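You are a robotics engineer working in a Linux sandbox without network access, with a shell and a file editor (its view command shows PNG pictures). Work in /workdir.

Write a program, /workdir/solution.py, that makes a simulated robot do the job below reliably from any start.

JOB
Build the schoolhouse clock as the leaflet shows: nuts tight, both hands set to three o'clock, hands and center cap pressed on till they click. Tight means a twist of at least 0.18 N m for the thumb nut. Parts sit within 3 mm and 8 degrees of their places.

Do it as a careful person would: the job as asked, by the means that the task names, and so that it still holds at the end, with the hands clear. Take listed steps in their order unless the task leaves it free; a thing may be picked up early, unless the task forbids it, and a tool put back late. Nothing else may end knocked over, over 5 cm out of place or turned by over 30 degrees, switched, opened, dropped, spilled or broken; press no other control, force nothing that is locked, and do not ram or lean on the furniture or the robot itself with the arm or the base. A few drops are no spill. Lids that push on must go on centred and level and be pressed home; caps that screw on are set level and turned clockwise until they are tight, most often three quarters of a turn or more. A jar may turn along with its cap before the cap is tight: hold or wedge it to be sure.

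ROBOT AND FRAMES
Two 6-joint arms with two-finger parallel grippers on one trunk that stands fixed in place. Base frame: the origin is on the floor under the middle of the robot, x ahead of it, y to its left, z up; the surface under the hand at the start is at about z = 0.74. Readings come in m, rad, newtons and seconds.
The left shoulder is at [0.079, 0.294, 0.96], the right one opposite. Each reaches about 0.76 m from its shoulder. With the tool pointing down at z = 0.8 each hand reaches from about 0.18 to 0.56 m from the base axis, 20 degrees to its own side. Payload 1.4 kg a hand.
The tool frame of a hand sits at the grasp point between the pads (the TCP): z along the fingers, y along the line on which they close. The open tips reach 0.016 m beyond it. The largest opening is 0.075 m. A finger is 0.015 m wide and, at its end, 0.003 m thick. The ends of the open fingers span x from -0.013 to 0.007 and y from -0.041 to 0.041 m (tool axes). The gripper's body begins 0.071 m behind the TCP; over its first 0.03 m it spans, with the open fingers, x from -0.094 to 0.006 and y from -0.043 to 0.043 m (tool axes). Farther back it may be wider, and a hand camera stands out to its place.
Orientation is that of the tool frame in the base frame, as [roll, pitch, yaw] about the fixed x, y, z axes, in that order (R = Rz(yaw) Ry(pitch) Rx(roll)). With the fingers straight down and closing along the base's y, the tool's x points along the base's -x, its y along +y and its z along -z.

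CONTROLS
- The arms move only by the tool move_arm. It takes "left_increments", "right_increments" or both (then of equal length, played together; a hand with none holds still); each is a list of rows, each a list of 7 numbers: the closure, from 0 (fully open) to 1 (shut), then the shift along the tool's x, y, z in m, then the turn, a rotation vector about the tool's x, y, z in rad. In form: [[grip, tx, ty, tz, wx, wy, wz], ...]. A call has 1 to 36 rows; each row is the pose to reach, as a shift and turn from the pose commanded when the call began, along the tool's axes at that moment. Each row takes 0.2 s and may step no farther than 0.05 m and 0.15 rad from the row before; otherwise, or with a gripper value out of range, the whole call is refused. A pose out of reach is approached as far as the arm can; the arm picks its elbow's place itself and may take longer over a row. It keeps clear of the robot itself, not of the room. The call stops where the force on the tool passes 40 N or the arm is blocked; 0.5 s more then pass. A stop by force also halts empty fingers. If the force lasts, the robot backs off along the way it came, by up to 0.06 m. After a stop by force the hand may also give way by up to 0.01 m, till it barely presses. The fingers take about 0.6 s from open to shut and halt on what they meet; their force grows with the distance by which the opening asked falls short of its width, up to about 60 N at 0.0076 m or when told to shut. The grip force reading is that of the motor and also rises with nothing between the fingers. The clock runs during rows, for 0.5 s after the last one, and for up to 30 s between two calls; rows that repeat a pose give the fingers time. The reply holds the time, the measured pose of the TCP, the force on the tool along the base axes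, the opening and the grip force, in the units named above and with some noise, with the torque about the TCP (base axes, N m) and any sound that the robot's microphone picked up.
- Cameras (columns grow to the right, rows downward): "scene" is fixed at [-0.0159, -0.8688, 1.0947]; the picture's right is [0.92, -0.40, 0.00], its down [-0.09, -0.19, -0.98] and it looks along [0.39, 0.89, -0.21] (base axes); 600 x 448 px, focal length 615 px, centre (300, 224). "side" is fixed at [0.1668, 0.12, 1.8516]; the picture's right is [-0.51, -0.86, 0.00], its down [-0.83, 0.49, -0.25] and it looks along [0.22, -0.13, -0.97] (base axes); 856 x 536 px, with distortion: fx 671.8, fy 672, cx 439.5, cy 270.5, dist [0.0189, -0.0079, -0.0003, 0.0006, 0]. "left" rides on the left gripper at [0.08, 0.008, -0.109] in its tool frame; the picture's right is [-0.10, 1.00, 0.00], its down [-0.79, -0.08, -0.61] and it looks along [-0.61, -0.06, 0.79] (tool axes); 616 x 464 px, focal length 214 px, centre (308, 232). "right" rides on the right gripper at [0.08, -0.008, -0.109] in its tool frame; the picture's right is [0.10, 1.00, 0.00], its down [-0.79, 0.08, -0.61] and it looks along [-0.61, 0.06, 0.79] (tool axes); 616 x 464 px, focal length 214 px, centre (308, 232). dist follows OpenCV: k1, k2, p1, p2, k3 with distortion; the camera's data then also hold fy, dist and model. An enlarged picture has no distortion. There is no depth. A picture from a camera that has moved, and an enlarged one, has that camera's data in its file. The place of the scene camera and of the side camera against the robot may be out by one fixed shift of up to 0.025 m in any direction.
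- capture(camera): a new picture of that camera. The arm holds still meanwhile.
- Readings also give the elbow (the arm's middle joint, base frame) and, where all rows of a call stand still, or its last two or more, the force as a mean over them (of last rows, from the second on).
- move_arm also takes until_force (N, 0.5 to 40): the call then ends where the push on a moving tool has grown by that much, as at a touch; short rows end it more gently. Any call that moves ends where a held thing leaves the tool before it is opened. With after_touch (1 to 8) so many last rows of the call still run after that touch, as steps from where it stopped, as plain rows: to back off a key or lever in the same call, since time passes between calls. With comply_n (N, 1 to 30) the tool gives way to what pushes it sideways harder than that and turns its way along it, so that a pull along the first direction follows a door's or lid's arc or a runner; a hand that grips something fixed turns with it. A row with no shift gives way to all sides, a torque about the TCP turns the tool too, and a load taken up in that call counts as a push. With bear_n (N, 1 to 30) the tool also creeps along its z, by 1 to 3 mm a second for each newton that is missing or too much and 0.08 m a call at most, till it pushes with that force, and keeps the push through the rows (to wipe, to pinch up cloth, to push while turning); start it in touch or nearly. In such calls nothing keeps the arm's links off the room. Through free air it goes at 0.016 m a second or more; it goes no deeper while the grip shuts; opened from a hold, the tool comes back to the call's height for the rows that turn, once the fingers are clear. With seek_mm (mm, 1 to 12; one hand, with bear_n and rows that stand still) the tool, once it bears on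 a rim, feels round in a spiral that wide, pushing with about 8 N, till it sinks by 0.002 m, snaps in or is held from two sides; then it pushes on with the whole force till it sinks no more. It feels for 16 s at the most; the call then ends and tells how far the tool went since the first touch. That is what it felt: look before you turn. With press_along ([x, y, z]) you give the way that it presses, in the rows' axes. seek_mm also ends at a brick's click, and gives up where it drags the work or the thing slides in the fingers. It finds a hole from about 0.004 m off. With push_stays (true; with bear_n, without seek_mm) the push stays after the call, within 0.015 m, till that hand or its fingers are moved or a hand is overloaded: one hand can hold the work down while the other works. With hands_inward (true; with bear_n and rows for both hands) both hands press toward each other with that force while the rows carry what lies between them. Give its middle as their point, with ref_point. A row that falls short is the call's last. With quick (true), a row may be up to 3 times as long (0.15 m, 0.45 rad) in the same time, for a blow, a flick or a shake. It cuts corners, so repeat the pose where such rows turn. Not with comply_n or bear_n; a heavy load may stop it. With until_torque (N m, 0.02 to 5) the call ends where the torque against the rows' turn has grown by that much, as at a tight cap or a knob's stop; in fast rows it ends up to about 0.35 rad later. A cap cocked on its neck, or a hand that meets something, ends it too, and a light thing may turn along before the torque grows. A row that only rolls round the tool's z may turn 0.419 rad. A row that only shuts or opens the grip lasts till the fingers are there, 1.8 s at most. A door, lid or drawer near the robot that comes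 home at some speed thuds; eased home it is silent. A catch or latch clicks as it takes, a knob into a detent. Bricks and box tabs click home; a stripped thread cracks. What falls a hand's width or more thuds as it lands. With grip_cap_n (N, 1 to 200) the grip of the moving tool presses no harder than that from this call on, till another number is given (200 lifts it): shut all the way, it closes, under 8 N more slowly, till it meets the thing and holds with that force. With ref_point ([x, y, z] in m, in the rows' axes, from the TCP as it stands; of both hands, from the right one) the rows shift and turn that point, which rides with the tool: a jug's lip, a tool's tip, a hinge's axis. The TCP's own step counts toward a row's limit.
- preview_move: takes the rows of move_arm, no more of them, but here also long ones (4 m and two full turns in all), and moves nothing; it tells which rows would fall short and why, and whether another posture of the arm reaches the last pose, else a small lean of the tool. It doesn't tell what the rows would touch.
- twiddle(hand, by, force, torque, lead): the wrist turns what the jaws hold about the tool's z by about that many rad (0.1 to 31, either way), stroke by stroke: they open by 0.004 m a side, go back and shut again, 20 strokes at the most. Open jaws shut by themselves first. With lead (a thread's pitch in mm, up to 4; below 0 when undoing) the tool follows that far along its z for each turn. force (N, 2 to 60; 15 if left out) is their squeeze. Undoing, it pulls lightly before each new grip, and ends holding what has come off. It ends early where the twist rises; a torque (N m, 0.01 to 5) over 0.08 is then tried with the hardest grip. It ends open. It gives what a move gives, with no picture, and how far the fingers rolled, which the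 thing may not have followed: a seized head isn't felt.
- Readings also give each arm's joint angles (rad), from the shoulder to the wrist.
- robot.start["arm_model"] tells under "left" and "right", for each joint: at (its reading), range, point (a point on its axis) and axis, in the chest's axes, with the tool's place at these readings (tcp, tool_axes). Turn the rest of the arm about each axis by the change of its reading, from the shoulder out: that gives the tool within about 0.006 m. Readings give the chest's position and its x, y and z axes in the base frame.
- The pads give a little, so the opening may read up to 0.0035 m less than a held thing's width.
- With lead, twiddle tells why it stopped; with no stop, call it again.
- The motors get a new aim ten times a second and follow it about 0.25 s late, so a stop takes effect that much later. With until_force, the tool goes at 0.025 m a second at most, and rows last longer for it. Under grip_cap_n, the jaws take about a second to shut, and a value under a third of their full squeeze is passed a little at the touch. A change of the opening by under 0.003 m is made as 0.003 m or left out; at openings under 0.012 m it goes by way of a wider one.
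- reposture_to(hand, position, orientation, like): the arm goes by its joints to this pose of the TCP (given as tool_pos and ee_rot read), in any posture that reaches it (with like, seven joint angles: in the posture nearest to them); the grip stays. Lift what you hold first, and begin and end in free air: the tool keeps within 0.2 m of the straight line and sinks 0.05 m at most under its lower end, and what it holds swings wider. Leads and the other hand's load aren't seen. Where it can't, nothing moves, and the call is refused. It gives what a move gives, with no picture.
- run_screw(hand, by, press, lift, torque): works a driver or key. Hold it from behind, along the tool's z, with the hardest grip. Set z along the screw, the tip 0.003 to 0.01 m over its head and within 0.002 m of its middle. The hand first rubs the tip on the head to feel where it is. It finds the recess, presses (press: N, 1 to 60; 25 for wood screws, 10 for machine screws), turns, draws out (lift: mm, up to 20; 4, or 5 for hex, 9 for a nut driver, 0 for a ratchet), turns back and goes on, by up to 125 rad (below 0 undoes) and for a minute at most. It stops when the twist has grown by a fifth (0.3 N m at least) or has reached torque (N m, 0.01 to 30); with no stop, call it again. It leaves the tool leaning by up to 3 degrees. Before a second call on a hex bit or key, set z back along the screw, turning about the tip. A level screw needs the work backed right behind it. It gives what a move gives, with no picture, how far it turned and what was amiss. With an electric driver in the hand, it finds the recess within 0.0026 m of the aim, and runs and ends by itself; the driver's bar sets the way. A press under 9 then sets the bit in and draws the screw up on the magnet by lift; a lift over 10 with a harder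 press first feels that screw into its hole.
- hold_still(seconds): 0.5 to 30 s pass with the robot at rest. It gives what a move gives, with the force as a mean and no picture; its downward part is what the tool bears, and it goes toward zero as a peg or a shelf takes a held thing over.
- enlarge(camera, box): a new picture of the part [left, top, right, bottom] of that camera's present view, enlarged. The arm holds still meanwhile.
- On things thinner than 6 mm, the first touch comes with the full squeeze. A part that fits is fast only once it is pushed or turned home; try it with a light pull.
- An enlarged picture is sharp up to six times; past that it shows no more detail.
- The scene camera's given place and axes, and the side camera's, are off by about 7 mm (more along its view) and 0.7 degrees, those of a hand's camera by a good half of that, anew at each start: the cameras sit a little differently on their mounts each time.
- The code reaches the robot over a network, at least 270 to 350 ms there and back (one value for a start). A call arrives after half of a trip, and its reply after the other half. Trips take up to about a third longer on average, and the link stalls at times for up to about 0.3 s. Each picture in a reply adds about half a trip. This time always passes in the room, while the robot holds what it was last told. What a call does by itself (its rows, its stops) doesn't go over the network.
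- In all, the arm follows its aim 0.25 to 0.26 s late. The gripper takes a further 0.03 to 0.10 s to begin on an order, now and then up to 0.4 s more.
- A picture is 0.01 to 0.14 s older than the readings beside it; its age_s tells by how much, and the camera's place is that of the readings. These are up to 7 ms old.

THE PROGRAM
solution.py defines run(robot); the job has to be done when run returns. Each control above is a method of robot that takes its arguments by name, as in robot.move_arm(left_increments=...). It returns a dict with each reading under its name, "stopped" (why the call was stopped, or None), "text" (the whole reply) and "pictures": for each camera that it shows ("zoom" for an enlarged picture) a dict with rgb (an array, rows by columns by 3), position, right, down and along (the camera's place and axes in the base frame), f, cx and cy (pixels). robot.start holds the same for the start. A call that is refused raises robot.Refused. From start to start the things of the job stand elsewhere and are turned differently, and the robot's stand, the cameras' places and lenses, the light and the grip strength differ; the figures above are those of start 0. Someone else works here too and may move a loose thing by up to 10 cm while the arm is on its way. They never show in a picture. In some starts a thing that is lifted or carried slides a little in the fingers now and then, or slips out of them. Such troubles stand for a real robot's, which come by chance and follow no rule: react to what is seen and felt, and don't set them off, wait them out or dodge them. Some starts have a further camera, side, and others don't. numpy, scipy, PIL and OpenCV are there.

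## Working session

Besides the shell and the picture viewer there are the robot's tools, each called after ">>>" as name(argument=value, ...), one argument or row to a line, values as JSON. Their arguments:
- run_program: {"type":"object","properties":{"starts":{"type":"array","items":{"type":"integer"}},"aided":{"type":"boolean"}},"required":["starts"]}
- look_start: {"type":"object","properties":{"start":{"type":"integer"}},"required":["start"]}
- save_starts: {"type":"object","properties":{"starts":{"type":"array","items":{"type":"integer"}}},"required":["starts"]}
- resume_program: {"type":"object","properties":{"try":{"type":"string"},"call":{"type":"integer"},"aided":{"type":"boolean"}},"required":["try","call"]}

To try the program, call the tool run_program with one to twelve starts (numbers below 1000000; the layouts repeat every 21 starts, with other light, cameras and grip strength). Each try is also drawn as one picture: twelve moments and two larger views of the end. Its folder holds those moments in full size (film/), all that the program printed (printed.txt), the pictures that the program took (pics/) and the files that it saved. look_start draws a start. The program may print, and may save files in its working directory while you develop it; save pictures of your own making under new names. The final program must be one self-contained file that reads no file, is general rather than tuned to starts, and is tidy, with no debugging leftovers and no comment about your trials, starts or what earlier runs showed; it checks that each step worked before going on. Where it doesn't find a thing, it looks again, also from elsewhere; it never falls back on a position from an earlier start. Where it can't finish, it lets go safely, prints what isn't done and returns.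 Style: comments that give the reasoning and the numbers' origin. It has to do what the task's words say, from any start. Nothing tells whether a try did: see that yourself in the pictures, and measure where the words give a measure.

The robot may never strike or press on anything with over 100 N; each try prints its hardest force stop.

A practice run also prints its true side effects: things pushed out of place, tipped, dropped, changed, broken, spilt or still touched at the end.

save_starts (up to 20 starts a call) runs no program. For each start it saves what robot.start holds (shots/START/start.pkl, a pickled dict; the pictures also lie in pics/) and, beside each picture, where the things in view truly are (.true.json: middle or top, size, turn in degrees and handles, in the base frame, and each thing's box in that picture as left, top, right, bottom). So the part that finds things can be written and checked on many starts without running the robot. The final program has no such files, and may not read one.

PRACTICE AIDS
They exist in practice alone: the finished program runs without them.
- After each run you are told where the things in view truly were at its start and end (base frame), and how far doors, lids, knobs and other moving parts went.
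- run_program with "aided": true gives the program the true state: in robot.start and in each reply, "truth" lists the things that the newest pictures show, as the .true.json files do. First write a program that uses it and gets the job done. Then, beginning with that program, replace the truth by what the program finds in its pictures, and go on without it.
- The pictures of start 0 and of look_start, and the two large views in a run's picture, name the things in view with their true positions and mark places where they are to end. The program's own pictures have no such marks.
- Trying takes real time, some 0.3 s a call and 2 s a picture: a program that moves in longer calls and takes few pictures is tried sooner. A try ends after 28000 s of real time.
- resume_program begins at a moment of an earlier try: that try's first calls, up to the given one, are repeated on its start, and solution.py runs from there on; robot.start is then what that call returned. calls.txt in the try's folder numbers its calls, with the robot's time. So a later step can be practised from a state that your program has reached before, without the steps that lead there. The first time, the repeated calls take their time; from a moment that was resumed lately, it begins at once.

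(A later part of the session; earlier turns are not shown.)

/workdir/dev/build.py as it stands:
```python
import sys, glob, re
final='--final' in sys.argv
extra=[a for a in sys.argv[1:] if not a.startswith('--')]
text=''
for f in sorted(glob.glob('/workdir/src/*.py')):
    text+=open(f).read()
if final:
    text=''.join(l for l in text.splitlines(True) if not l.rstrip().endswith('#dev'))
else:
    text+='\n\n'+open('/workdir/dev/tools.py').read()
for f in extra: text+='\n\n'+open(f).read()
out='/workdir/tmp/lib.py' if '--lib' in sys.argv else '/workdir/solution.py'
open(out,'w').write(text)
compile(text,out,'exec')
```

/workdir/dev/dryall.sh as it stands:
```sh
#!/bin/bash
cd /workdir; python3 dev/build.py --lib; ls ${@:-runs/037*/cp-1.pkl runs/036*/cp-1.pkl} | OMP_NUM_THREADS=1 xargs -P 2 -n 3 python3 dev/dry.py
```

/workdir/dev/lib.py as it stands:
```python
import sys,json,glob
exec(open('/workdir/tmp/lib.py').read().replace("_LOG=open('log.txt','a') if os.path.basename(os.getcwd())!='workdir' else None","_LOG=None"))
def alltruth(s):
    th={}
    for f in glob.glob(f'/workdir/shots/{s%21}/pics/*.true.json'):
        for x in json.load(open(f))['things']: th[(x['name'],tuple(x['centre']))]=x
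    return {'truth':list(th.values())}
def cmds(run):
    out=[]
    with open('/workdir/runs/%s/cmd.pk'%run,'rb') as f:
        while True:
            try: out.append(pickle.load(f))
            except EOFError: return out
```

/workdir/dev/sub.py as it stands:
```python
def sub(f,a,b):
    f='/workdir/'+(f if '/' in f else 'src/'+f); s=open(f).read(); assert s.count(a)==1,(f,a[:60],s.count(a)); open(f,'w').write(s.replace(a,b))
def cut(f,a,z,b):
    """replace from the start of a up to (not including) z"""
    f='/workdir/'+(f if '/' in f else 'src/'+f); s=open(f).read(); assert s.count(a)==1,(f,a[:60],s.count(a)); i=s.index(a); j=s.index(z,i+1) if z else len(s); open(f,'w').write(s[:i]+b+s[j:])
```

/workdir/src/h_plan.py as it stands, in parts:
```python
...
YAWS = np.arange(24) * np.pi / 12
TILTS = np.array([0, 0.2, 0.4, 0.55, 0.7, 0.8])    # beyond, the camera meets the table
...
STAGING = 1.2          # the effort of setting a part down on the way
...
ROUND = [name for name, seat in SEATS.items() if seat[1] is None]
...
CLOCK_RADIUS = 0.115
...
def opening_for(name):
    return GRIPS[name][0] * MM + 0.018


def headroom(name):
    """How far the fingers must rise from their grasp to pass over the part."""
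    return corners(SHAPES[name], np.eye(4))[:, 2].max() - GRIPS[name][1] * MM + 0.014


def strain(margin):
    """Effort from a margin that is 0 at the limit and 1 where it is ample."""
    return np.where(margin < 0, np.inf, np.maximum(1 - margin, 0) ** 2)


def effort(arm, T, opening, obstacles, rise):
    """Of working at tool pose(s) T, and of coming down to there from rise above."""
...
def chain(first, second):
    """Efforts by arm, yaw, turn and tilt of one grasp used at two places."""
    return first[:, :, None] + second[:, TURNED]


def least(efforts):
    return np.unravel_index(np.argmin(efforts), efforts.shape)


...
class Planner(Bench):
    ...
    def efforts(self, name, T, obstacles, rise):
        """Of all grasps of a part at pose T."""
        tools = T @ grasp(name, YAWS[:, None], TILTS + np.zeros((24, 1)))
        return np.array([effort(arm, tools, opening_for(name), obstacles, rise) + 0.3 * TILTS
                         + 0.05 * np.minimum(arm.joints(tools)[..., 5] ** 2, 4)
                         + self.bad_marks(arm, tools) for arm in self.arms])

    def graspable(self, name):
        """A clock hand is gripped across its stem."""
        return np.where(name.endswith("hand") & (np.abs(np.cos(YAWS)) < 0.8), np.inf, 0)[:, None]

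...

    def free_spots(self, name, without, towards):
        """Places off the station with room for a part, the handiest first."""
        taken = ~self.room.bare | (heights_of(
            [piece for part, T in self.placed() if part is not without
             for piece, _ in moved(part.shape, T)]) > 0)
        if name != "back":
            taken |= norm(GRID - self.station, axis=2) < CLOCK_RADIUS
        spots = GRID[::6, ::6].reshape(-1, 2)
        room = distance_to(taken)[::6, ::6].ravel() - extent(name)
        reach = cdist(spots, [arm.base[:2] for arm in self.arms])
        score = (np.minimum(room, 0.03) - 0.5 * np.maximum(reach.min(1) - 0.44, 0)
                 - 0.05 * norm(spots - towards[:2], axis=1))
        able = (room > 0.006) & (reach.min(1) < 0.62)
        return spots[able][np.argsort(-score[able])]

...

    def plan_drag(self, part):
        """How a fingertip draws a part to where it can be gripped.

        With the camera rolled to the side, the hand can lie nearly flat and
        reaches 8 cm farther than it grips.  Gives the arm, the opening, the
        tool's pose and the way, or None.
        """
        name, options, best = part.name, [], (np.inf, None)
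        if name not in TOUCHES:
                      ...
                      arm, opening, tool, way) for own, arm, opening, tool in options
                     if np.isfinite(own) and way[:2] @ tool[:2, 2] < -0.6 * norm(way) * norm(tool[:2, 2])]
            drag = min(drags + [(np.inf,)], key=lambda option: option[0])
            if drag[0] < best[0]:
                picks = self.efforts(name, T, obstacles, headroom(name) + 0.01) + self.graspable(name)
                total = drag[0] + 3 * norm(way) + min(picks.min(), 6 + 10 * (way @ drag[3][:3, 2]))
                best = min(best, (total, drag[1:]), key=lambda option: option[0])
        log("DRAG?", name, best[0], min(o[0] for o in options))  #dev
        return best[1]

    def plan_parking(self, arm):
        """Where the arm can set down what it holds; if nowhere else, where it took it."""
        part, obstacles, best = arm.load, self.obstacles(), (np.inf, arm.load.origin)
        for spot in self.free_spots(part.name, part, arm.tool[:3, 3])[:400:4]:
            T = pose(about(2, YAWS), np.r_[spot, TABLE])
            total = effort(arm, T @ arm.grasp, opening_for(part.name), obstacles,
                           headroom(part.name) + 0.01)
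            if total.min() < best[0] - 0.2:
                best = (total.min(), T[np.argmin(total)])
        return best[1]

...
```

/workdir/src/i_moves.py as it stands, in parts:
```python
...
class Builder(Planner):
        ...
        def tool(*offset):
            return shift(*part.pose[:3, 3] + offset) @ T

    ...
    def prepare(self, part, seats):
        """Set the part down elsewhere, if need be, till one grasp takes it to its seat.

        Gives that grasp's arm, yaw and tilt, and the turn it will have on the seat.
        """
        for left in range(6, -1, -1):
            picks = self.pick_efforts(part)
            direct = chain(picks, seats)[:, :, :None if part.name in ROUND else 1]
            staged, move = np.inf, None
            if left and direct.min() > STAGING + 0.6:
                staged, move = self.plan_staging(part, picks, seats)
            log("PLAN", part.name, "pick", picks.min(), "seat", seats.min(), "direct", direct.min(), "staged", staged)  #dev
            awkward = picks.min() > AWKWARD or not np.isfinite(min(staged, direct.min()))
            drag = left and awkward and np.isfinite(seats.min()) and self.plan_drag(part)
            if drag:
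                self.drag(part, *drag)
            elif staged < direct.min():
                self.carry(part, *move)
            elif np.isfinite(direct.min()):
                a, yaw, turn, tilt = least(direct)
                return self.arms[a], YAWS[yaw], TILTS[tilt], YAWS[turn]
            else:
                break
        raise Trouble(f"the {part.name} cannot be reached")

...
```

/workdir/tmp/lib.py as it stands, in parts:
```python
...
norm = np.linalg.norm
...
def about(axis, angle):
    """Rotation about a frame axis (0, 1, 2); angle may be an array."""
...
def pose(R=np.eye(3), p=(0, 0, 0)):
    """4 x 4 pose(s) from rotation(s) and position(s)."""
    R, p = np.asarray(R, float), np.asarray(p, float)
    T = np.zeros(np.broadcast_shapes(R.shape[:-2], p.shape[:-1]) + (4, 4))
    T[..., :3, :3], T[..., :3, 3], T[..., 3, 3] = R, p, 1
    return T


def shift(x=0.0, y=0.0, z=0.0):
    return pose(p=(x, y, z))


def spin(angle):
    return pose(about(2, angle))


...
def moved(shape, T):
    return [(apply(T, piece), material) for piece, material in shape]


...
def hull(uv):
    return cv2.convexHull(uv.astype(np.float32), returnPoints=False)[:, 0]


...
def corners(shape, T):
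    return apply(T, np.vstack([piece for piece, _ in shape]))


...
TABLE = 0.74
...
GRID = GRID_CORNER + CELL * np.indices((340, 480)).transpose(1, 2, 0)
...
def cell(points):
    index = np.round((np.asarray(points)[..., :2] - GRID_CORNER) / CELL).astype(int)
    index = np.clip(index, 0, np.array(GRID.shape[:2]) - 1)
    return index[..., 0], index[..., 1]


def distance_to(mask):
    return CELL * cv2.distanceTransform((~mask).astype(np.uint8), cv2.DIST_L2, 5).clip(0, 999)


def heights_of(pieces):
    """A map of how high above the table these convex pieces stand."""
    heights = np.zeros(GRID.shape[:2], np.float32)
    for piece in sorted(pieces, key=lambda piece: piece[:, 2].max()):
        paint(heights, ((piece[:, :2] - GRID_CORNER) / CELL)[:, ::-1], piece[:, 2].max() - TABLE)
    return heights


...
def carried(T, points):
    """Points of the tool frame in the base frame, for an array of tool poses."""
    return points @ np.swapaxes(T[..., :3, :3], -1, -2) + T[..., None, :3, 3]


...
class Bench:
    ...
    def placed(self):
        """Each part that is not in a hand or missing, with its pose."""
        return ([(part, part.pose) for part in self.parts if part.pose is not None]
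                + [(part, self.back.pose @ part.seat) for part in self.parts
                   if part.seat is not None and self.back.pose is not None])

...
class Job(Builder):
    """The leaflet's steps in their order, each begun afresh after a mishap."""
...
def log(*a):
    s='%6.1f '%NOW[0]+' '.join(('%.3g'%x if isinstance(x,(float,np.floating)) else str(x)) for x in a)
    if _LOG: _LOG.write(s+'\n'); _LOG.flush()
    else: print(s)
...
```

```bash
cd /workdir; PYTHONPATH=dev python3 - <<'E'
from sub import *
cut('h_plan.py','    def free_spots(self, name, without, towards):','    def plan_drag','''    def free_spots(self, part, R, towards):
        """Places off the station with room for a part, the handiest first.

        Yields the pose there with rotation R, and an effort for each further turn.
        """
        taken = ~self.room.bare | (heights_of(
            [piece for other, T in self.placed() if other is not part
             for piece, _ in moved(other.shape, T)]) > 0)
        if part is not self.back:
            taken |= norm(GRID - self.station, axis=2) < CLOCK_RADIUS
        free, spots = distance_to(taken), GRID[::4, ::4].reshape(-1, 2)
        reach = cdist(spots, [arm.base[:2] for arm in self.arms]).min(1)
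        able = (free[cell(spots)] > 0.015) & (reach < 0.62)
        spots, reach = spots[able], reach[able]
        outline = corners(part.shape, np.eye(4))
        outline = outline[hull(outline[:, :2])]
        outline = np.vstack([outline + t * (np.roll(outline, 1, 0) - outline)
                             for t in np.arange(0, 1, 0.125)])[::1 + len(outline) // 8]
        turned = carried(pose(R @ about(2, YAWS)), outline)[..., :2]
        room = free[cell(spots[:, None, None] + turned)].min(2)
        score = (np.minimum(room.max(1), 0.03) - 0.5 * np.maximum(reach - 0.44, 0)
                 - 0.05 * norm(spots - towards[:2], axis=1))
        tried = [(np.inf, np.inf)]
        for k in np.argsort(-score):
            if room[k].max() > 0.008 and len(tried) <= 70 and cdist([spots[k]], tried).min() > 0.03:
                tried.append(spots[k])
                yield pose(R, np.r_[spots[k], TABLE]), 0.5 * strain((room[k] - 0.008) / 0.012)

    def plan_staging(self, part, picks, seats):
        """The best place at which to set a part down on its way to the clock.

        Gives the effort of the whole way, and the first move: arm, yaw, tilt, pose.
        """
        name, best = part.name, (np.inf, None)
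        obstacles = self.obstacles([part], resting=True)
        if name in ROUND:
            seats = np.broadcast_to(seats.min(1, keepdims=True), seats.shape)
        for T, cramped in self.free_spots(part, part.pose[:3, :3], self.station):
            there = self.efforts(name, T, obstacles, headroom(name) + 0.01)
            onward = chain(seats + self.graspable(name), there).min((0, 1, 3))
            # Else the arm that seats it shall get it with any grasp, or it shall come nearer.
            regrasp = chain(self.graspable(name) + seats.min((1, 2), keepdims=True), there)
            onward = np.minimum(onward, regrasp.min((0, 1, 3)) + STAGING + 0.8)
            onward = np.minimum(onward, 8 + 10 * norm(T[:2, 3] - self.station))
            total = chain(picks, there) + (onward + cramped)[:, None] + STAGING
            a, yaw, turn, tilt = at = least(total)
            if total[at] < best[0]:
                best = (total[at], (self.arms[a], YAWS[yaw], TILTS[tilt], T @ spin(YAWS[turn])))
        return best

''')
cut('h_plan.py','        for spot in self.free_spots(part.name, part, arm.tool','        return best[1]\n\n    def plan_station','''        for T, cramped in self.free_spots(part, np.eye(3), arm.tool[:3, 3]):
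            T = T @ spin(YAWS)
            total = cramped + effort(arm, T @ arm.grasp, opening_for(part.name), obstacles,
                                     headroom(part.name) + 0.01)
            if total.min() < best[0] - 0.2:
                best = (total.min(), T[np.argmin(total)])
''')
sub('i_moves.py','''        for left in range(6, -1, -1):
            picks''','''        before = np.inf
        for left in range(6, -1, -1):
            picks''')
sub('i_moves.py','''            log("PLAN", part.name''','''            if staged > before - 0.1:      # the last move has led no further
                staged = np.inf
            log("PLAN", part.name''')
sub('i_moves.py','''            elif staged < direct.min():
''','''            elif staged < direct.min():
                before = staged
''')
E
dev/dryall.sh runs/037_start{29,30,31,32,34,35,36,37}/cp-1.pkl runs/038_start{27,38,39}/cp-1.pkl runs/039*/cp-1.pkl runs/036_start2[145]/cp-1.pkl
```

```text
037_start29 st(0.36,0.09) c0.3 n0.37 f0.49 n:L0> B:L0> mg:R0 dg:L6 hg:R6 D:L2 n:L0 gap43 n:R0 gap36 TURN90 n:R0 gap38 hh:L0 mh:L0 c:L0 4s
037_start30 st(0.35,0.12) c0.1 n0.34 f0.51 B:L0> mg:L4 dg:L4 hg:R0 D:L0 n:R0 gap42 n:L0 gap39 n:R0> n:L0 gap38 hh:L0 mh:L0 c:R7> c:L0 5s
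036_start21 st(0.36,0.04) c0.8 n0.40 f0.45 dg:R0> n:L0> mh:L0> B:L0> mg:R0 dg:R0 hg:L6 D:L0 TURN45 n:L0 gap42 n:R0 gap38 TURN75 n:R6> n:R0 gap39 hh:R4> hh:L0 mh:L0> mh:L0 c:R0 10s
037_start31 st(0.35,0.10) c0.0 n0.35 f0.49 B:L0> mg:R6 dg:R4 hg:L4 D:L0 n:L0 gap40 n:R0 gap29 TURN119 n:L0 gap39 hh:R4> hh:L0 mh:L0 c:R0 3s
036_start24 st(0.39,0.10) c0.2 n0.38 f0.52 B:L0> mg:L6 dg:R4 hg:R4 D:L0 n:L0 gap26 n:R0> n:L0 gap22 TURN-45 n:L4> n:R0 gap39 hh:R7> hh:L0 mh:L0 c:L0 5s
037_start32 st(0.36,-0.06) c0.5 n0.38 f0.47 dg:R0> c:R0> B:L0> mg:L7 dg:R0 hg:R0 D:L2 n:R0 gap36 TURN45 n:L0 gap41 n:R6> n:R0 gap34 hh:R6> hh:R0 mh:L0 c:R0 6s
036_start25 st(0.41,0.11) c0.6 n0.40 f0.54 n:L0> B:L0> mg:L4 dg:L6 hg:L6 D:L0 n:L0 gap39 n:R0 gap26 TURN45 n:L0 gap38 hh:R7 
   !go-15 [26/31 room 5 need 20 ball [ -44.    0. -195.] at [ 304.  161. 1021.] d 5 ends 13 25 wall [-0.72  0.45]]
   end[340. 246. 784.]> hh:L0 mh:L0 c:R8> c:L0 5s
037_start36 st(0.39,0.03) c1.0 n0.43 f0.46 n:L0> mh:R0> B:L4> mg:R0 dg:L7 hg:R6 D:L0 n:L0 gap43 n:R8> n:R0 gap33 n:R7> n:R0 gap36 hh:R0 mh:R0 c:R0 4s
037_start34 st(0.41,0.11) c1.4 n0.40 f0.54 mg:L0> n:L0> n:L0> hh:L4> B:L6> mg:L0 dg:L0 hg:R6 D:L2 n:L0 gap39 n:L0 gap22 TURN90 n:R0> n:L0 gap41 hh:L0> hh:L0 mh:L0 c:L0 6s
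037_start37 st(0.40,0.06) c0.6 n0.41 f0.49 n:L0> mh:L0> B:L4> mg:R2 dg:R2 hg:R6 D:L2 n:L0 gap38 TURN-45 n:R0 gap43 n:R7> n:L0 gap37 hh:L0 mh:L0 c:R4> c:L0 6s
037_start35 st(0.36,0.04) c0.2 n0.40 f0.45 dg:L0> B:L0> mg:L0 dg:L0 hg:R0 D:L0 n:R0 gap29 TURN45 n:R0> n:L0 gap40 TURN59 n:R6> n:R0 gap39 hh:R4> hh:R0 mh:L0 c:R0 7s
038_start27 st(0.37,-0.05) c0.5 n0.39 f0.47 n:R0> hh:R0> B:R0> mg:R0 dg:R0 hg:R0 D:L2 n:R0 gap43 n:R0> n:L0 gap38 TURN45 n:R0> n:L0 gap39 hh:R0 mh:L0 c:R7> c:R0 5s
038_start38 hg:Rdrag45 n:Rdrag130 st(0.43,-0.08) c2.6 n0.43 f0.53 mg:R0> dg:R0> n:R0> c:R0> B:L4> mg:R0 dg:R0 hg:R8> hg:R0 D:L4 TURN-59 n:R0 gap43 TURN-135 n:R8> n:R0 gap38 TURN-90 n:R8> n:R0 gap38 hh:R4> hh:R0 mh:L0> mh:R0 c:R0 9s
039_start26 D:Rdrag60 st(0.35,-0.10) c1.0 n0.35 f0.49 mg:R0> n:R0> n:R0> hh:R0> B:R0> mg:R0 dg:R0 hg:R0 D:L8 n:R0 gap43 n:R0> n:L0 gap39 TURN-120 n:R0 gap38 hh:R0 mh:L0> mh:R0 c:R0 6s
038_start39 hh:Rdrag100 st(0.39,-0.04) c0.5 n0.41 f0.48 n:R2> mh:R0> B:L4> mg:R8 dg:R0 hg:R0 D:L2 n:R0 gap38 TURN29 n:R0> n:L0 gap41 n:R0 gap32 hh:R7> hh:R0 mh:R0 c:L0 6s
039_start28 D:Ldrag60 st(0.36,-0.09) c0.5 n0.37 f0.49 n:R0> n:R0> B:R6> mg:R0 dg:R0 hg:R0 D:L8 n:R0 gap39 n:R0> n:L0 gap28 TURN-104 n:R0 gap39 hh:R0 mh:L4> mh:R0 c:L0 5s
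039_start23 st(0.40,0.09) c1.0 n0.40 f0.51 mg:L0> n:L0> hh:L0> B:L0> mg:L0 dg:L7 hg:L6 D:L0 n:L0 gap37 TURN-59 n:R0 gap43 n:R7> n:L0 gap38 hh:L0 mh:L0 c:R6> c:L0 6s
039_start40 hg:Rdrag80 st(0.41,-0.06) c0.9 n0.42 f0.50 n:R0> n:R0> hh:R0> B:L4> mg:R4 dg:R8 hg:R7 D:L2 TURN-29 n:R0 gap43 n:L0 gap36 TURN-59 n:R0> n:L0 gap37 hh:R0 mh:L0 c:R0 7s
```

```bash
cd /workdir; cat > dev/x22.py <<'E'
def _screw(self,arm,nut):
    nut.seat=shift(z=0.0052)@nut.seat
    arm.width=arm.width
Job.screw_down=_screw
E
python3 dev/build.py dev/x22.py
```

```text
(no output)
```

>>> run_program(
  starts=[41,43,44,47,49,54,57,58,59,60,61,48],
)

```text
start 41: the program ran to its end; ended at 794 s after 471 calls; force stops 0; side effects: none; picture: runs/040_start41/film.png
truly, at the start (base frame, m): clock back middle [0.442, 0.126, 0.77], turned -98.0 degrees; minute gear middle [0.272, 0.136, 0.763], turned 65.0 degrees; double gear middle [0.622, -0.259, 0.747], turned -163.0 degrees; hour gear middle [0.305, -0.022, 0.755], turned -166.0 degrees; clock dial middle [0.502, 0.333, 0.746], turned -96.0 degrees; thumb nut middle [0.489, -0.034, 0.745], turned 86.0 degrees; thumb nut middle [0.28, -0.111, 0.745], turned -160.0 degrees; thumb nut middle [0.285, 0.186, 0.745], turned -51.0 degrees; short hour hand middle [0.425, -0.125, 0.744], turned 92.0 degrees; long minute hand middle [0.314, 0.348, 0.744], turned 137.0 degrees; center cap middle [0.557, -0.003, 0.745], turned -158.0 degrees; blue bead middle [0.365, -0.216, 0.748], turned -90.0 degrees; yellow bead middle [0.431, -0.216, 0.748], turned -90.0 degrees; yellow bead middle [0.365, -0.282, 0.748], turned -90.0 degrees; blue bead middle [0.431, -0.282, 0.748], turned -90.0 degrees; red bead middle [0.497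, -0.216, 0.748], turned -90.0 degrees
truly, at the end (base frame, m): clock back middle [0.416, 0.106, 0.77], turned -54.0 degrees; minute gear middle [0.399, 0.094, 0.771], turned 101.0 degrees; double gear middle [0.417, 0.068, 0.755], turned -46.0 degrees; hour gear middle [0.398, 0.094, 0.77], turned -136.0 degrees; clock dial middle [0.415, 0.106, 0.77], turned -54.0 degrees; thumb nut middle [0.385, 0.015, 0.779], turned -103.0 degrees; thumb nut middle [0.467, 0.143, 0.778], turned 72.0 degrees; thumb nut middle [0.319, 0.107, 0.778], turned -84.0 degrees; short hour hand middle [0.406, 0.084, 0.781], turned -54.0 degrees; long minute hand middle [0.418, 0.108, 0.79], turned -54.0 degrees; center cap middle [0.399, 0.094, 0.8], turned 156.0 degrees; yellow bead middle [0.365, -0.282, 0.748], turned -90.0 degrees; red bead middle [0.365, -0.348, 0.748], turned -90.0 degrees; blue bead middle [0.365, -0.216, 0.748], turned -90.0 degrees; blue bead middle [0.431, -0.282, 0.748], turned -90.0 degrees; green bead middle [0.431, -0.348, 0.748], turned -90.0 degrees
trouble: 730 moved meanwhile: cap
The clock is built.

start 43: the program ran to its end; ended at 877 s after 535 calls; force stops 0; side effects: none; picture: runs/040_start43/film.png
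truly, at the start (base frame, m): clock back middle [0.587, 0.066, 0.77], turned -93.0 degrees; minute gear middle [0.355, 0.152, 0.763], turned -99.0 degrees; double gear middle [0.646, 0.291, 0.747], turned 170.0 degrees; hour gear middle [0.587, -0.139, 0.755], turned 84.0 degrees; clock dial middle [0.512, 0.334, 0.746], turned 0.0 degrees; thumb nut middle [0.38, -0.151, 0.745], turned -90.0 degrees; thumb nut middle [0.507, -0.097, 0.745], turned 68.0 degrees; thumb nut middle [0.435, 0.158, 0.745], turned -145.0 degrees; short hour hand middle [0.369, 0.075, 0.744], turned -65.0 degrees; long minute hand middle [0.378, 0.249, 0.744], turned 132.0 degrees; center cap middle [0.423, 0.053, 0.745], turned -152.0 degrees; blue bead middle [0.415, -0.216, 0.748], turned -90.0 degrees; yellow bead middle [0.481, -0.216, 0.748], turned -90.0 degrees; yellow bead middle [0.415, -0.282, 0.748], turned -90.0 degrees; blue bead middle [0.481, -0.282, 0.748], turned -90.0 degrees; red bead middle [0.547, -0.216, 0.748], turned -90.0 degrees
truly, at the end (base frame, m): clock back middle [0.397, -0.081, 0.77], turned 148.0 degrees; minute gear middle [0.408, -0.063, 0.771], turned 11.0 degrees; double gear middle [0.381, -0.046, 0.755], turned -23.0 degrees; hour gear middle [0.408, -0.063, 0.77], turned 22.0 degrees; clock dial middle [0.397, -0.08, 0.77], turned 148.0 degrees; thumb nut middle [0.39, 0.015, 0.779], turned -147.0 degrees; thumb nut middle [0.363, -0.134, 0.778], turned -32.0 degrees; thumb nut middle [0.486, -0.045, 0.778], turned 31.0 degrees; short hour hand middle [0.397, -0.057, 0.781], turned 149.0 degrees; long minute hand middle [0.396, -0.083, 0.79], turned 149.0 degrees; center cap middle [0.408, -0.063, 0.8], turned 130.0 degrees; yellow bead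 middle [0.415, -0.282, 0.748], turned -90.0 degrees; red bead middle [0.415, -0.348, 0.748], turned -90.0 degrees; blue bead middle [0.415, -0.216, 0.748], turned -90.0 degrees; blue bead middle [0.481, -0.282, 0.748], turned -90.0 degrees; yellow bead middle [0.481, -0.216, 0.748], turned -90.0 degrees
The clock is built.

start 44: the program ran to its end; ended at 904 s after 527 calls; force stops 0; side effects: none; picture: runs/040_start44/film.png
truly, at the start (base frame, m): clock back middle [0.515, 0.157, 0.77], turned -82.0 degrees; minute gear middle [0.384, 0.104, 0.763], turned 44.0 degrees; double gear middle [0.667, 0.094, 0.747], turned 84.0 degrees; hour gear middle [0.577, 0.009, 0.755], turned 66.0 degrees; clock dial middle [0.556, 0.395, 0.746], turned -38.0 degrees; thumb nut middle [0.436, -0.053, 0.745], turned -121.0 degrees; thumb nut middle [0.651, -0.168, 0.745], turned -154.0 degrees; thumb nut middle [0.429, 0.014, 0.745], turned -144.0 degrees; short hour hand middle [0.334, 0.089, 0.744], turned -95.0 degrees; long minute hand middle [0.384, 0.3, 0.744], turned 119.0 degrees; center cap middle [0.588, -0.085, 0.745], turned 102.0 degrees; top bar middle [0.4, -0.45, 0.748], turned -90.0 degrees; middle beam middle [0.465, -0.45, 0.746], turned -90.0 degrees; red bead middle [0.415, -0.298, 0.748], turned -90.0 degrees; green bead middle [0.481, -0.298, 0.748], turned -90.0 degrees; yellow bead middle [0.415, -0.232, 0.748], turned -90.0 degrees
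truly, at the end (base frame, m): clock back middle [0.422, 0.092, 0.77], turned -50.0 degrees; minute gear middle [0.405, 0.078, 0.771], turned 79.0 degrees; double gear middle [0.426, 0.054, 0.755], turned -129.0 degrees; hour gear middle [0.405, 0.078, 0.77], turned -131.0 degrees; clock dial middle [0.42, 0.091, 0.77], turned -49.0 degrees; thumb nut middle [0.47, 0.132, 0.778], turned -98.0 degrees; thumb nut middle [0.399, -0.002, 0.779], turned 168.0 degrees; thumb nut middle [0.325, 0.085, 0.778], turned -120.0 degrees; short hour hand middle [0.414, 0.069, 0.781], turned -49.0 degrees; long minute hand middle [0.423, 0.093, 0.79], turned -49.0 degrees; center cap middle [0.406, 0.078, 0.8], turned -132.0 degrees; red bead middle [0.415, -0.298, 0.748], turned -90.0 degrees; yellow bead middle [0.415, -0.232, 0.748], turned -90.0 degrees; top bar middle [0.4, -0.45, 0.748], turned -90.0 degrees; blue bead middle [0.415, -0.166, 0.748], turned -90.0 degrees; green bead middle [0.481, -0.298, 0.748], turned -90.0 degrees
The clock is built.

start 47: the program ran to its end; ended at 905 s after 524 calls; force stops 0; side effects: none; picture: runs/040_start47/film.png
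truly, at the start (base frame, m): clock back middle [0.496, -0.114, 0.77], turned -135.0 degrees; minute gear middle [0.345, -0.042, 0.763], turned 151.0 degrees; double gear middle [0.435, -0.241, 0.747], turned 24.0 degrees; hour gear middle [0.418, 0.053, 0.755], turned 48.0 degrees; clock dial middle [0.658, 0.007, 0.746], turned 137.0 degrees; thumb nut middle [0.453, -0.372, 0.745], turned 106.0 degrees; thumb nut middle [0.407, -0.023, 0.745], turned 130.0 degrees; thumb nut middle [0.536, -0.253, 0.745], turned -157.0 degrees; short hour hand middle [0.283, -0.091, 0.744], turned 15.0 degrees; long minute hand middle [0.493, 0.113, 0.744], turned -122.0 degrees; center cap middle [0.37, -0.32, 0.745], turned 28.0 degrees; yellow bead middle [0.223, -0.316, 0.748], turned -135.0 degrees; red bead middle [0.269, -0.363, 0.748], turned -135.0 degrees; blue bead middle [0.176, -0.269, 0.748], turned -135.0 degrees; blue bead middle [0.176, -0.363, 0.748], turned -135.0 degrees; red bead middle [0.223, -0.409, 0.748], turned -135.0 degrees
truly, at the end (base frame, m): clock back middle [0.336, -0.068, 0.77], turned 31.0 degrees; minute gear middle [0.347, -0.087, 0.771], turned -29.0 degrees; double gear middle [0.374, -0.07, 0.755], turned 26.0 degrees; hour gear middle [0.346, -0.087, 0.77], turned -59.0 degrees; clock dial middle [0.337, -0.07, 0.77], turned 31.0 degrees; thumb nut middle [0.425, -0.105, 0.778], turned -98.0 degrees; thumb nut middle [0.303, -0.015, 0.778], turned -175.0 degrees; thumb nut middle [0.328, -0.165, 0.779], turned 63.0 degrees; short hour hand middle [0.357, -0.08, 0.781], turned 31.0 degrees; long minute hand middle [0.335, -0.066, 0.79], turned 31.0 degrees; center cap middle [0.347, -0.086, 0.8], turned 146.0 degrees; yellow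 bead middle [0.223, -0.316, 0.748], turned -135.0 degrees; blue bead middle [0.176, -0.269, 0.748], turned -135.0 degrees; red bead middle [0.269, -0.363, 0.748], turned -135.0 degrees; blue bead middle [0.176, -0.363, 0.748], turned -135.0 degrees; red bead middle [0.223, -0.409, 0.748], turned -135.0 degrees
The clock is built.

start 49: the program ran to its end; ended at 932 s after 539 calls; force stops 0; side effects: none; picture: runs/040_start49/film.png
truly, at the start (base frame, m): clock back middle [0.561, -0.078, 0.77], turned 34.0 degrees; minute gear middle [0.385, 0.041, 0.763], turned 28.0 degrees; double gear middle [0.498, -0.396, 0.747], turned -150.0 degrees; hour gear middle [0.533, -0.261, 0.755], turned -154.0 degrees; clock dial middle [0.721, 0.076, 0.746], turned -140.0 degrees; thumb nut middle [0.358, -0.154, 0.745], turned 107.0 degrees; thumb nut middle [0.324, -0.077, 0.745], turned -169.0 degrees; thumb nut middle [0.467, -0.172, 0.745], turned -65.0 degrees; short hour hand middle [0.417, -0.21, 0.744], turned 46.0 degrees; long minute hand middle [0.578, 0.158, 0.744], turned -170.0 degrees; center cap middle [0.462, 0.086, 0.745], turned 29.0 degrees; blue bead middle [0.247, -0.199, 0.748], turned -135.0 degrees; yellow bead middle [0.293, -0.245, 0.748], turned -135.0 degrees; yellow bead middle [0.2, -0.245, 0.748], turned -135.0 degrees; red bead middle [0.34, -0.292, 0.748], turned -135.0 degrees; blue bead middle [0.247, -0.292, 0.748], turned -135.0 degrees
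truly, at the end (base frame, m): clock back middle [0.342, -0.067, 0.77], turned 36.0 degrees; minute gear middle [0.354, -0.084, 0.771], turned 41.0 degrees; double gear middle [0.38, -0.065, 0.755], turned -111.0 degrees; hour gear middle [0.353, -0.084, 0.77], turned 161.0 degrees; clock dial middle [0.342, -0.068, 0.77], turned 35.0 degrees; thumb nut middle [0.305, -0.016, 0.779], turned -76.0 degrees; thumb nut middle [0.433, -0.097, 0.778], turned 43.0 degrees; thumb nut middle [0.341, -0.163, 0.779], turned -150.0 degrees; short hour hand middle [0.364, -0.077, 0.781], turned 36.0 degrees; long minute hand middle [0.34, -0.065, 0.79], turned 35.0 degrees; center cap middle [0.354, -0.084, 0.8], turned -130.0 degrees; blue bead middle [0.247, -0.292, 0.748], turned -135.0 degrees; green bead middle [0.2, -0.339, 0.748], turned -135.0 degrees; yellow bead middle [0.2, -0.245, 0.748], turned -135.0 degrees; red bead middle [0.153, -0.292, 0.748], turned -135.0 degrees; red bead middle [0.293, -0.339, 0.748], turned -135.0 degrees
The clock is built.

start 54: the program ran to its end; ended at 519 s after 394 calls; force stops 0; side effects: none; picture: runs/040_start54/film.png
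truly, at the start (base frame, m): clock back middle [0.46, 0.066, 0.77], turned 85.0 degrees; minute gear middle [0.31, 0.107, 0.763], turned 84.0 degrees; double gear middle [0.26, 0.011, 0.747], turned 131.0 degrees; hour gear middle [0.527, -0.179, 0.755], turned -43.0 degrees; clock dial middle [0.403, 0.308, 0.746], turned 20.0 degrees; thumb nut middle [0.342, -0.076, 0.745], turned 39.0 degrees; thumb nut middle [0.564, -0.07, 0.745], turned 64.0 degrees; thumb nut middle [0.377, -0.19, 0.745], turned 69.0 degrees; short hour hand middle [0.284, -0.204, 0.744], turned 65.0 degrees; long minute hand middle [0.244, 0.332, 0.744], turned 4.0 degrees; center cap middle [0.507, -0.267, 0.745], turned 36.0 degrees; blue bead middle [0.315, -0.266, 0.748], turned -90.0 degrees; yellow bead middle [0.381, -0.266, 0.748], turned -90.0 degrees; red bead middle [0.447, -0.266, 0.748], turned -90.0 degrees; yellow bead middle [0.315, -0.332, 0.748], turned -90.0 degrees; blue bead middle [0.381, -0.332, 0.748], turned -90.0 degrees
truly, at the end (base frame, m): clock back middle [0.305, -0.025, 0.77], turned 56.0 degrees; minute gear middle [0.328, 0.005, 0.756], turned -104.0 degrees; double gear middle [0.29, 0.202, 0.747], turned 161.0 degrees; hour gear middle [0.527, -0.179, 0.755], turned -43.0 degrees; clock dial middle [0.403, 0.308, 0.746], turned 20.0 degrees; thumb nut middle [0.408, -0.143, 0.745], turned 37.0 degrees; thumb nut middle [0.564, -0.07, 0.745], turned 64.0 degrees; thumb nut middle [0.377, -0.19, 0.745], turned 69.0 degrees; short hour hand middle [0.284, -0.204, 0.744], turned 65.0 degrees; long minute hand middle [0.244, 0.332, 0.744], turned 4.0 degrees; center cap middle [0.507, -0.267, 0.745], turned 36.0 degrees; yellow bead middle [0.315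, -0.332, 0.748], turned -90.0 degrees; blue bead middle [0.315, -0.266, 0.748], turned -90.0 degrees; red bead middle [0.315, -0.398, 0.748], turned -90.0 degrees; blue bead middle [0.381, -0.332, 0.748], turned -90.0 degrees; yellow bead middle [0.381, -0.266, 0.748], turned -90.0 degrees
trouble: 114 moved meanwhile: nut
trouble: 225 the minute gear does not go down
trouble: 253 the minute gear is not on the clock
trouble: 384 not found: minute gear
trouble: 512 not found: minute gear
Given up: not found: minute gear
Not done: dial, minute gear, double gear, hour gear, nut, nut, nut, hour hand, minute hand, cap

start 57: the program ran to its end; ended at 831 s after 519 calls; force stops 0; side effects: none; picture: runs/040_start57/film.png
truly, at the start (base frame, m): clock back middle [0.478, 0.026, 0.77], turned -7.0 degrees; minute gear middle [0.509, -0.113, 0.763], turned -145.0 degrees; double gear middle [0.628, 0.06, 0.747], turned 83.0 degrees; hour gear middle [0.597, -0.127, 0.755], turned -23.0 degrees; clock dial middle [0.427, 0.242, 0.746], turned 96.0 degrees; thumb nut middle [0.421, -0.134, 0.745], turned 26.0 degrees; thumb nut middle [0.664, -0.181, 0.745], turned 94.0 degrees; thumb nut middle [0.341, 0.02, 0.745], turned 116.0 degrees; short hour hand middle [0.501, -0.193, 0.744], turned 48.0 degrees; long minute hand middle [0.334, -0.057, 0.744], turned 156.0 degrees; center cap middle [0.44, -0.236, 0.745], turned 84.0 degrees; blue bead middle [0.415, -0.316, 0.748], turned -90.0 degrees; yellow bead middle [0.481, -0.316, 0.748], turned -90.0 degrees; yellow bead middle [0.415, -0.382, 0.748], turned -90.0 degrees; blue bead middle [0.481, -0.382, 0.748], turned -90.0 degrees; red bead middle [0.547, -0.316, 0.748], turned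 -90.0 degrees
truly, at the end (base frame, m): clock back middle [0.397, -0.073, 0.77], turned -1.0 degrees; minute gear middle [0.397, -0.094, 0.771], turned -131.0 degrees; double gear middle [0.429, -0.094, 0.755], turned 114.0 degrees; hour gear middle [0.397, -0.094, 0.77], turned -64.0 degrees; clock dial middle [0.397, -0.073, 0.77], turned -1.0 degrees; thumb nut middle [0.453, -0.152, 0.778], turned -86.0 degrees; thumb nut middle [0.339, -0.15, 0.778], turned 6.0 degrees; thumb nut middle [0.398, -0.01, 0.778], turned 20.0 degrees; short hour hand middle [0.409, -0.094, 0.781], turned -1.0 degrees; long minute hand middle [0.397, -0.07, 0.79], turned -1.0 degrees; center cap middle [0.397, -0.094, 0.8], turned 154.0 degrees; blue bead middle [0.415, -0.316, 0.748], turned -90.0 degrees; yellow bead middle [0.415, -0.382, 0.748], turned -90.0 degrees; red bead middle [0.415, -0.448, 0.748], turned -90.0 degrees; yellow bead middle [0.481, -0.316, 0.748], turned -90.0 degrees; blue bead middle [0.481, -0.382, 0.748], turned -90.0 degrees
trouble: 130 the nut is not where it was
The clock is built.

start 58: the program ran to its end; ended at 801 s after 496 calls; force stops 0; side effects: none; picture: runs/040_start58/film.png
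truly, at the start (base frame, m): clock back middle [0.555, 0.075, 0.77], turned -91.0 degrees; minute gear middle [0.477, -0.073, 0.763], turned 78.0 degrees; double gear middle [0.406, -0.122, 0.747], turned -123.0 degrees; hour gear middle [0.608, -0.156, 0.755], turned 116.0 degrees; clock dial middle [0.553, 0.272, 0.746], turned 177.0 degrees; thumb nut middle [0.368, -0.189, 0.745], turned 171.0 degrees; thumb nut middle [0.632, -0.05, 0.745], turned 150.0 degrees; thumb nut middle [0.34, 0.007, 0.745], turned 113.0 degrees; short hour hand middle [0.36, 0.187, 0.744], turned -177.0 degrees; long minute hand middle [0.415, 0.066, 0.744], turned -146.0 degrees; center cap middle [0.555, -0.059, 0.745], turned -80.0 degrees; red bead middle [0.415, -0.398, 0.748], turned -90.0 degrees; top bar middle [0.4, -0.55, 0.748], turned -90.0 degrees; yellow bead middle [0.415, -0.332, 0.748], turned -90.0 degrees; green bead middle [0.481, -0.398, 0.748], turned -90.0 degrees; middle beam middle [0.465, -0.55, 0.746], turned -90.0 degrees
truly, at the end (base frame, m): clock back middle [0.405, 0.038, 0.77], turned -179.0 degrees; minute gear middle [0.404, 0.059, 0.771], turned 42.0 degrees; double gear middle [0.372, 0.058, 0.755], turned -144.0 degrees; hour gear middle [0.404, 0.059, 0.77], turned 107.0 degrees; clock dial middle [0.405, 0.039, 0.77], turned -179.0 degrees; thumb nut middle [0.406, -0.025, 0.778], turned 73.0 degrees; thumb nut middle [0.346, 0.115, 0.779], turned 58.0 degrees; thumb nut middle [0.46, 0.117, 0.778], turned -12.0 degrees; short hour hand middle [0.391, 0.059, 0.781], turned -179.0 degrees; long minute hand middle [0.404, 0.035, 0.79], turned -179.0 degrees; center cap middle [0.404, 0.059, 0.8], turned -40.0 degrees; yellow bead middle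 [0.415, -0.332, 0.748], turned -90.0 degrees; blue bead middle [0.415, -0.266, 0.748], turned -90.0 degrees; red bead middle [0.415, -0.398, 0.748], turned -90.0 degrees; blue bead middle [0.481, -0.332, 0.748], turned -90.0 degrees; yellow bead middle [0.481, -0.266, 0.748], turned -90.0 degrees
The clock is built.

start 59: the program ran to its end; ended at 1035 s after 588 calls; force stops 0; side effects: none; picture: runs/040_start59/film.png
truly, at the start (base frame, m): clock back middle [0.563, 0.087, 0.77], turned -90.0 degrees; minute gear middle [0.447, -0.119, 0.763], turned -179.0 degrees; double gear middle [0.507, -0.073, 0.747], turned -64.0 degrees; hour gear middle [0.696, -0.078, 0.755], turned -3.0 degrees; clock dial middle [0.569, 0.288, 0.746], turned 6.0 degrees; thumb nut middle [0.394, -0.025, 0.745], turned 66.0 degrees; thumb nut middle [0.678, -0.159, 0.745], turned -139.0 degrees; thumb nut middle [0.732, 0.001, 0.745], turned -130.0 degrees; short hour hand middle [0.407, 0.114, 0.744], turned 1.0 degrees; long minute hand middle [0.421, 0.371, 0.744], turned -121.0 degrees; center cap middle [0.484, -0.159, 0.745], turned 143.0 degrees; top bar middle [0.45, -0.5, 0.748], turned -90.0 degrees; red bead middle [0.465, -0.348, 0.748], turned -90.0 degrees; middle beam middle [0.515, -0.5, 0.746], turned -90.0 degrees; yellow bead middle [0.465, -0.282, 0.748], turned -90.0 degrees; green bead middle [0.531, -0.348, 0.748], turned -90.0 degrees
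truly, at the end (base frame, m): clock back middle [0.398, 0.085, 0.77], turned 101.0 degrees; minute gear middle [0.418, 0.089, 0.771], turned 25.0 degrees; double gear middle [0.412, 0.12, 0.755], turned -65.0 degrees; hour gear middle [0.419, 0.089, 0.77], turned -115.0 degrees; clock dial middle [0.4, 0.085, 0.77], turned 102.0 degrees; thumb nut middle [0.486, 0.044, 0.779], turned -90.0 degrees; thumb nut middle [0.463, 0.156, 0.778], turned -80.0 degrees; thumb nut middle [0.336, 0.072, 0.779], turned -135.0 degrees; short hour hand middle [0.416, 0.102, 0.781], turned 101.0 degrees; long minute hand middle [0.395, 0.084, 0.79], turned 101.0 degrees; center cap middle [0.418, 0.089, 0.8], turned -69.0 degrees; yellow bead middle [0.465, -0.282, 0.748], turned -90.0 degrees; red bead middle [0.465, -0.348, 0.748], turned -90.0 degrees; blue bead middle [0.465, -0.216, 0.748], turned -90.0 degrees; top bar middle [0.45, -0.5, 0.748], turned -90.0 degrees; blue bead middle [0.531, -0.282, 0.748], turned -90.0 degrees
The clock is built.

start 60: the program ran to its end; ended at 949 s after 561 calls; force stops 0; side effects: none; picture: runs/040_start60/film.png
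truly, at the start (base frame, m): clock back middle [0.531, 0.02, 0.77], turned -90.0 degrees; minute gear middle [0.713, -0.245, 0.763], turned 126.0 degrees; double gear middle [0.582, -0.19, 0.747], turned -169.0 degrees; hour gear middle [0.494, -0.152, 0.755], turned 152.0 degrees; clock dial middle [0.545, 0.232, 0.746], turned 100.0 degrees; thumb nut middle [0.496, -0.267, 0.745], turned -114.0 degrees; thumb nut middle [0.375, -0.258, 0.745], turned -12.0 degrees; thumb nut middle [0.408, 0.046, 0.745], turned 99.0 degrees; short hour hand middle [0.658, 0.021, 0.744], turned 91.0 degrees; long minute hand middle [0.354, -0.014, 0.744], turned -19.0 degrees; center cap middle [0.396, 0.114, 0.745], turned -164.0 degrees; red bead middle [0.415, -0.448, 0.748], turned -90.0 degrees; yellow bead middle [0.415, -0.382, 0.748], turned -90.0 degrees; top bar middle [0.4, -0.6, 0.748], turned -90.0 degrees; blue bead middle [0.415, -0.316, 0.748], turned -90.0 degrees; green bead middle [0.481, -0.448, 0.748], turned -90.0 degrees
truly, at the end (base frame, m): clock back middle [0.399, -0.019, 0.77], turned 8.0 degrees; minute gear middle [0.402, -0.04, 0.771], turned -152.0 degrees; double gear middle [0.434, -0.035, 0.755], turned 109.0 degrees; hour gear middle [0.402, -0.04, 0.77], turned 151.0 degrees; clock dial middle [0.4, -0.019, 0.77], turned 8.0 degrees; thumb nut middle [0.354, -0.104, 0.779], turned 96.0 degrees; thumb nut middle [0.391, 0.043, 0.779], turned -160.0 degrees; thumb nut middle [0.467, -0.088, 0.779], turned 91.0 degrees; short hour hand middle [0.414, -0.038, 0.781], turned 8.0 degrees; long minute hand middle [0.399, -0.017, 0.79], turned 8.0 degrees; center cap middle [0.402, -0.04, 0.8], turned 99.0 degrees; blue bead middle [0.415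, -0.316, 0.748], turned -90.0 degrees; yellow bead middle [0.415, -0.382, 0.748], turned -90.0 degrees; red bead middle [0.415, -0.448, 0.748], turned -90.0 degrees; yellow bead middle [0.481, -0.316, 0.748], turned -90.0 degrees; blue bead middle [0.481, -0.382, 0.748], turned -90.0 degrees
trouble: 413 the dial sits too high
The clock is built.

start 61: the program ran to its end; ended at 860 s after 520 calls; force stops 0; side effects: none; picture: runs/040_start61/film.png
truly, at the start (base frame, m): clock back middle [0.547, 0.126, 0.77], turned -104.0 degrees; minute gear middle [0.536, -0.067, 0.763], turned 169.0 degrees; double gear middle [0.662, -0.089, 0.747], turned -86.0 degrees; hour gear middle [0.713, -0.219, 0.755], turned 47.0 degrees; clock dial middle [0.586, 0.341, 0.746], turned -79.0 degrees; thumb nut middle [0.353, 0.161, 0.745], turned 21.0 degrees; thumb nut middle [0.373, 0.011, 0.745], turned -123.0 degrees; thumb nut middle [0.416, -0.082, 0.745], turned -164.0 degrees; short hour hand middle [0.47, -0.045, 0.744], turned -72.0 degrees; long minute hand middle [0.414, 0.28, 0.744], turned 102.0 degrees; center cap middle [0.359, 0.096, 0.745], turned -92.0 degrees; top bar middle [0.4, -0.5, 0.748], turned -90.0 degrees; red bead middle [0.415, -0.348, 0.748], turned -90.0 degrees; yellow bead middle [0.415, -0.282, 0.748], turned -90.0 degrees; middle beam middle [0.465, -0.5, 0.746], turned -90.0 degrees; green bead middle [0.481, -0.348, 0.748], turned -90.0 degrees
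truly, at the end (base frame, m): clock back middle [0.393, -0.081, 0.77], turned 148.0 degrees; minute gear middle [0.404, -0.063, 0.771], turned 63.0 degrees; double gear middle [0.377, -0.046, 0.755], turned -148.0 degrees; hour gear middle [0.404, -0.064, 0.77], turned -27.0 degrees; clock dial middle [0.394, -0.08, 0.77], turned 148.0 degrees; thumb nut middle [0.482, -0.045, 0.778], turned 149.0 degrees; thumb nut middle [0.385, 0.015, 0.779], turned 37.0 degrees; thumb nut middle [0.36, -0.135, 0.778], turned -18.0 degrees; short hour hand middle [0.393, -0.057, 0.781], turned 147.0 degrees; long minute hand middle [0.392, -0.083, 0.79], turned 148.0 degrees; center cap middle [0.404, -0.063, 0.8], turned 177.0 degrees; yellow bead middle [0.415, -0.282, 0.748], turned -90.0 degrees; red bead middle [0.415, -0.348, 0.748], turned -90.0 degrees; blue bead middle [0.415, -0.216, 0.748], turned -90.0 degrees; blue bead middle [0.481, -0.282, 0.748], turned -90.0 degrees; green bead middle [0.481, -0.348, 0.748], turned -90.0 degrees
trouble: 113 moved meanwhile: hour gear
The clock is built.

start 48: the program ran to its end; ended at 861 s after 529 calls; force stops 0; side effects: none; picture: runs/040_start48/film.png
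truly, at the start (base frame, m): clock back middle [0.481, 0.02, 0.77], turned -90.0 degrees; minute gear middle [0.465, -0.24, 0.763], turned 10.0 degrees; double gear middle [0.565, -0.152, 0.747], turned -42.0 degrees; hour gear middle [0.57, -0.251, 0.755], turned -105.0 degrees; clock dial middle [0.537, 0.223, 0.746], turned 174.0 degrees; thumb nut middle [0.467, -0.135, 0.745], turned 85.0 degrees; thumb nut middle [0.352, -0.081, 0.745], turned 47.0 degrees; thumb nut middle [0.405, -0.198, 0.745], turned -10.0 degrees; short hour hand middle [0.34, -0.004, 0.744], turned -159.0 degrees; long minute hand middle [0.401, 0.166, 0.744], turned 27.0 degrees; center cap middle [0.621, -0.047, 0.745], turned -170.0 degrees; yellow bead middle [0.431, -0.316, 0.748], turned -90.0 degrees; blue bead middle [0.365, -0.316, 0.748], turned -90.0 degrees; blue bead middle [0.431, -0.382, 0.748], turned -90.0 degrees; yellow bead middle [0.365, -0.382, 0.748], turned -90.0 degrees; red bead middle [0.497, -0.316, 0.748], turned -90.0 degrees
truly, at the end (base frame, m): clock back middle [0.351, -0.07, 0.77], turned 153.0 degrees; minute gear middle [0.361, -0.051, 0.771], turned 1.0 degrees; double gear middle [0.332, -0.037, 0.755], turned -84.0 degrees; hour gear middle [0.36, -0.052, 0.77], turned 122.0 degrees; clock dial middle [0.352, -0.069, 0.77], turned 152.0 degrees; thumb nut middle [0.336, 0.025, 0.779], turned -48.0 degrees; thumb nut middle [0.322, -0.126, 0.778], turned -137.0 degrees; thumb nut middle [0.438, -0.027, 0.778], turned 145.0 degrees; short hour hand middle [0.349, -0.046, 0.781], turned 152.0 degrees; long minute hand middle [0.35, -0.072, 0.79], turned 152.0 degrees; center cap middle [0.361, -0.051, 0.8], turned -133.0 degrees; blue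 bead middle [0.365, -0.316, 0.748], turned -90.0 degrees; yellow bead middle [0.365, -0.382, 0.748], turned -90.0 degrees; yellow bead middle [0.431, -0.316, 0.748], turned -90.0 degrees; red bead middle [0.365, -0.448, 0.748], turned -90.0 degrees; blue bead middle [0.431, -0.382, 0.748], turned -90.0 degrees
The clock is built.
```

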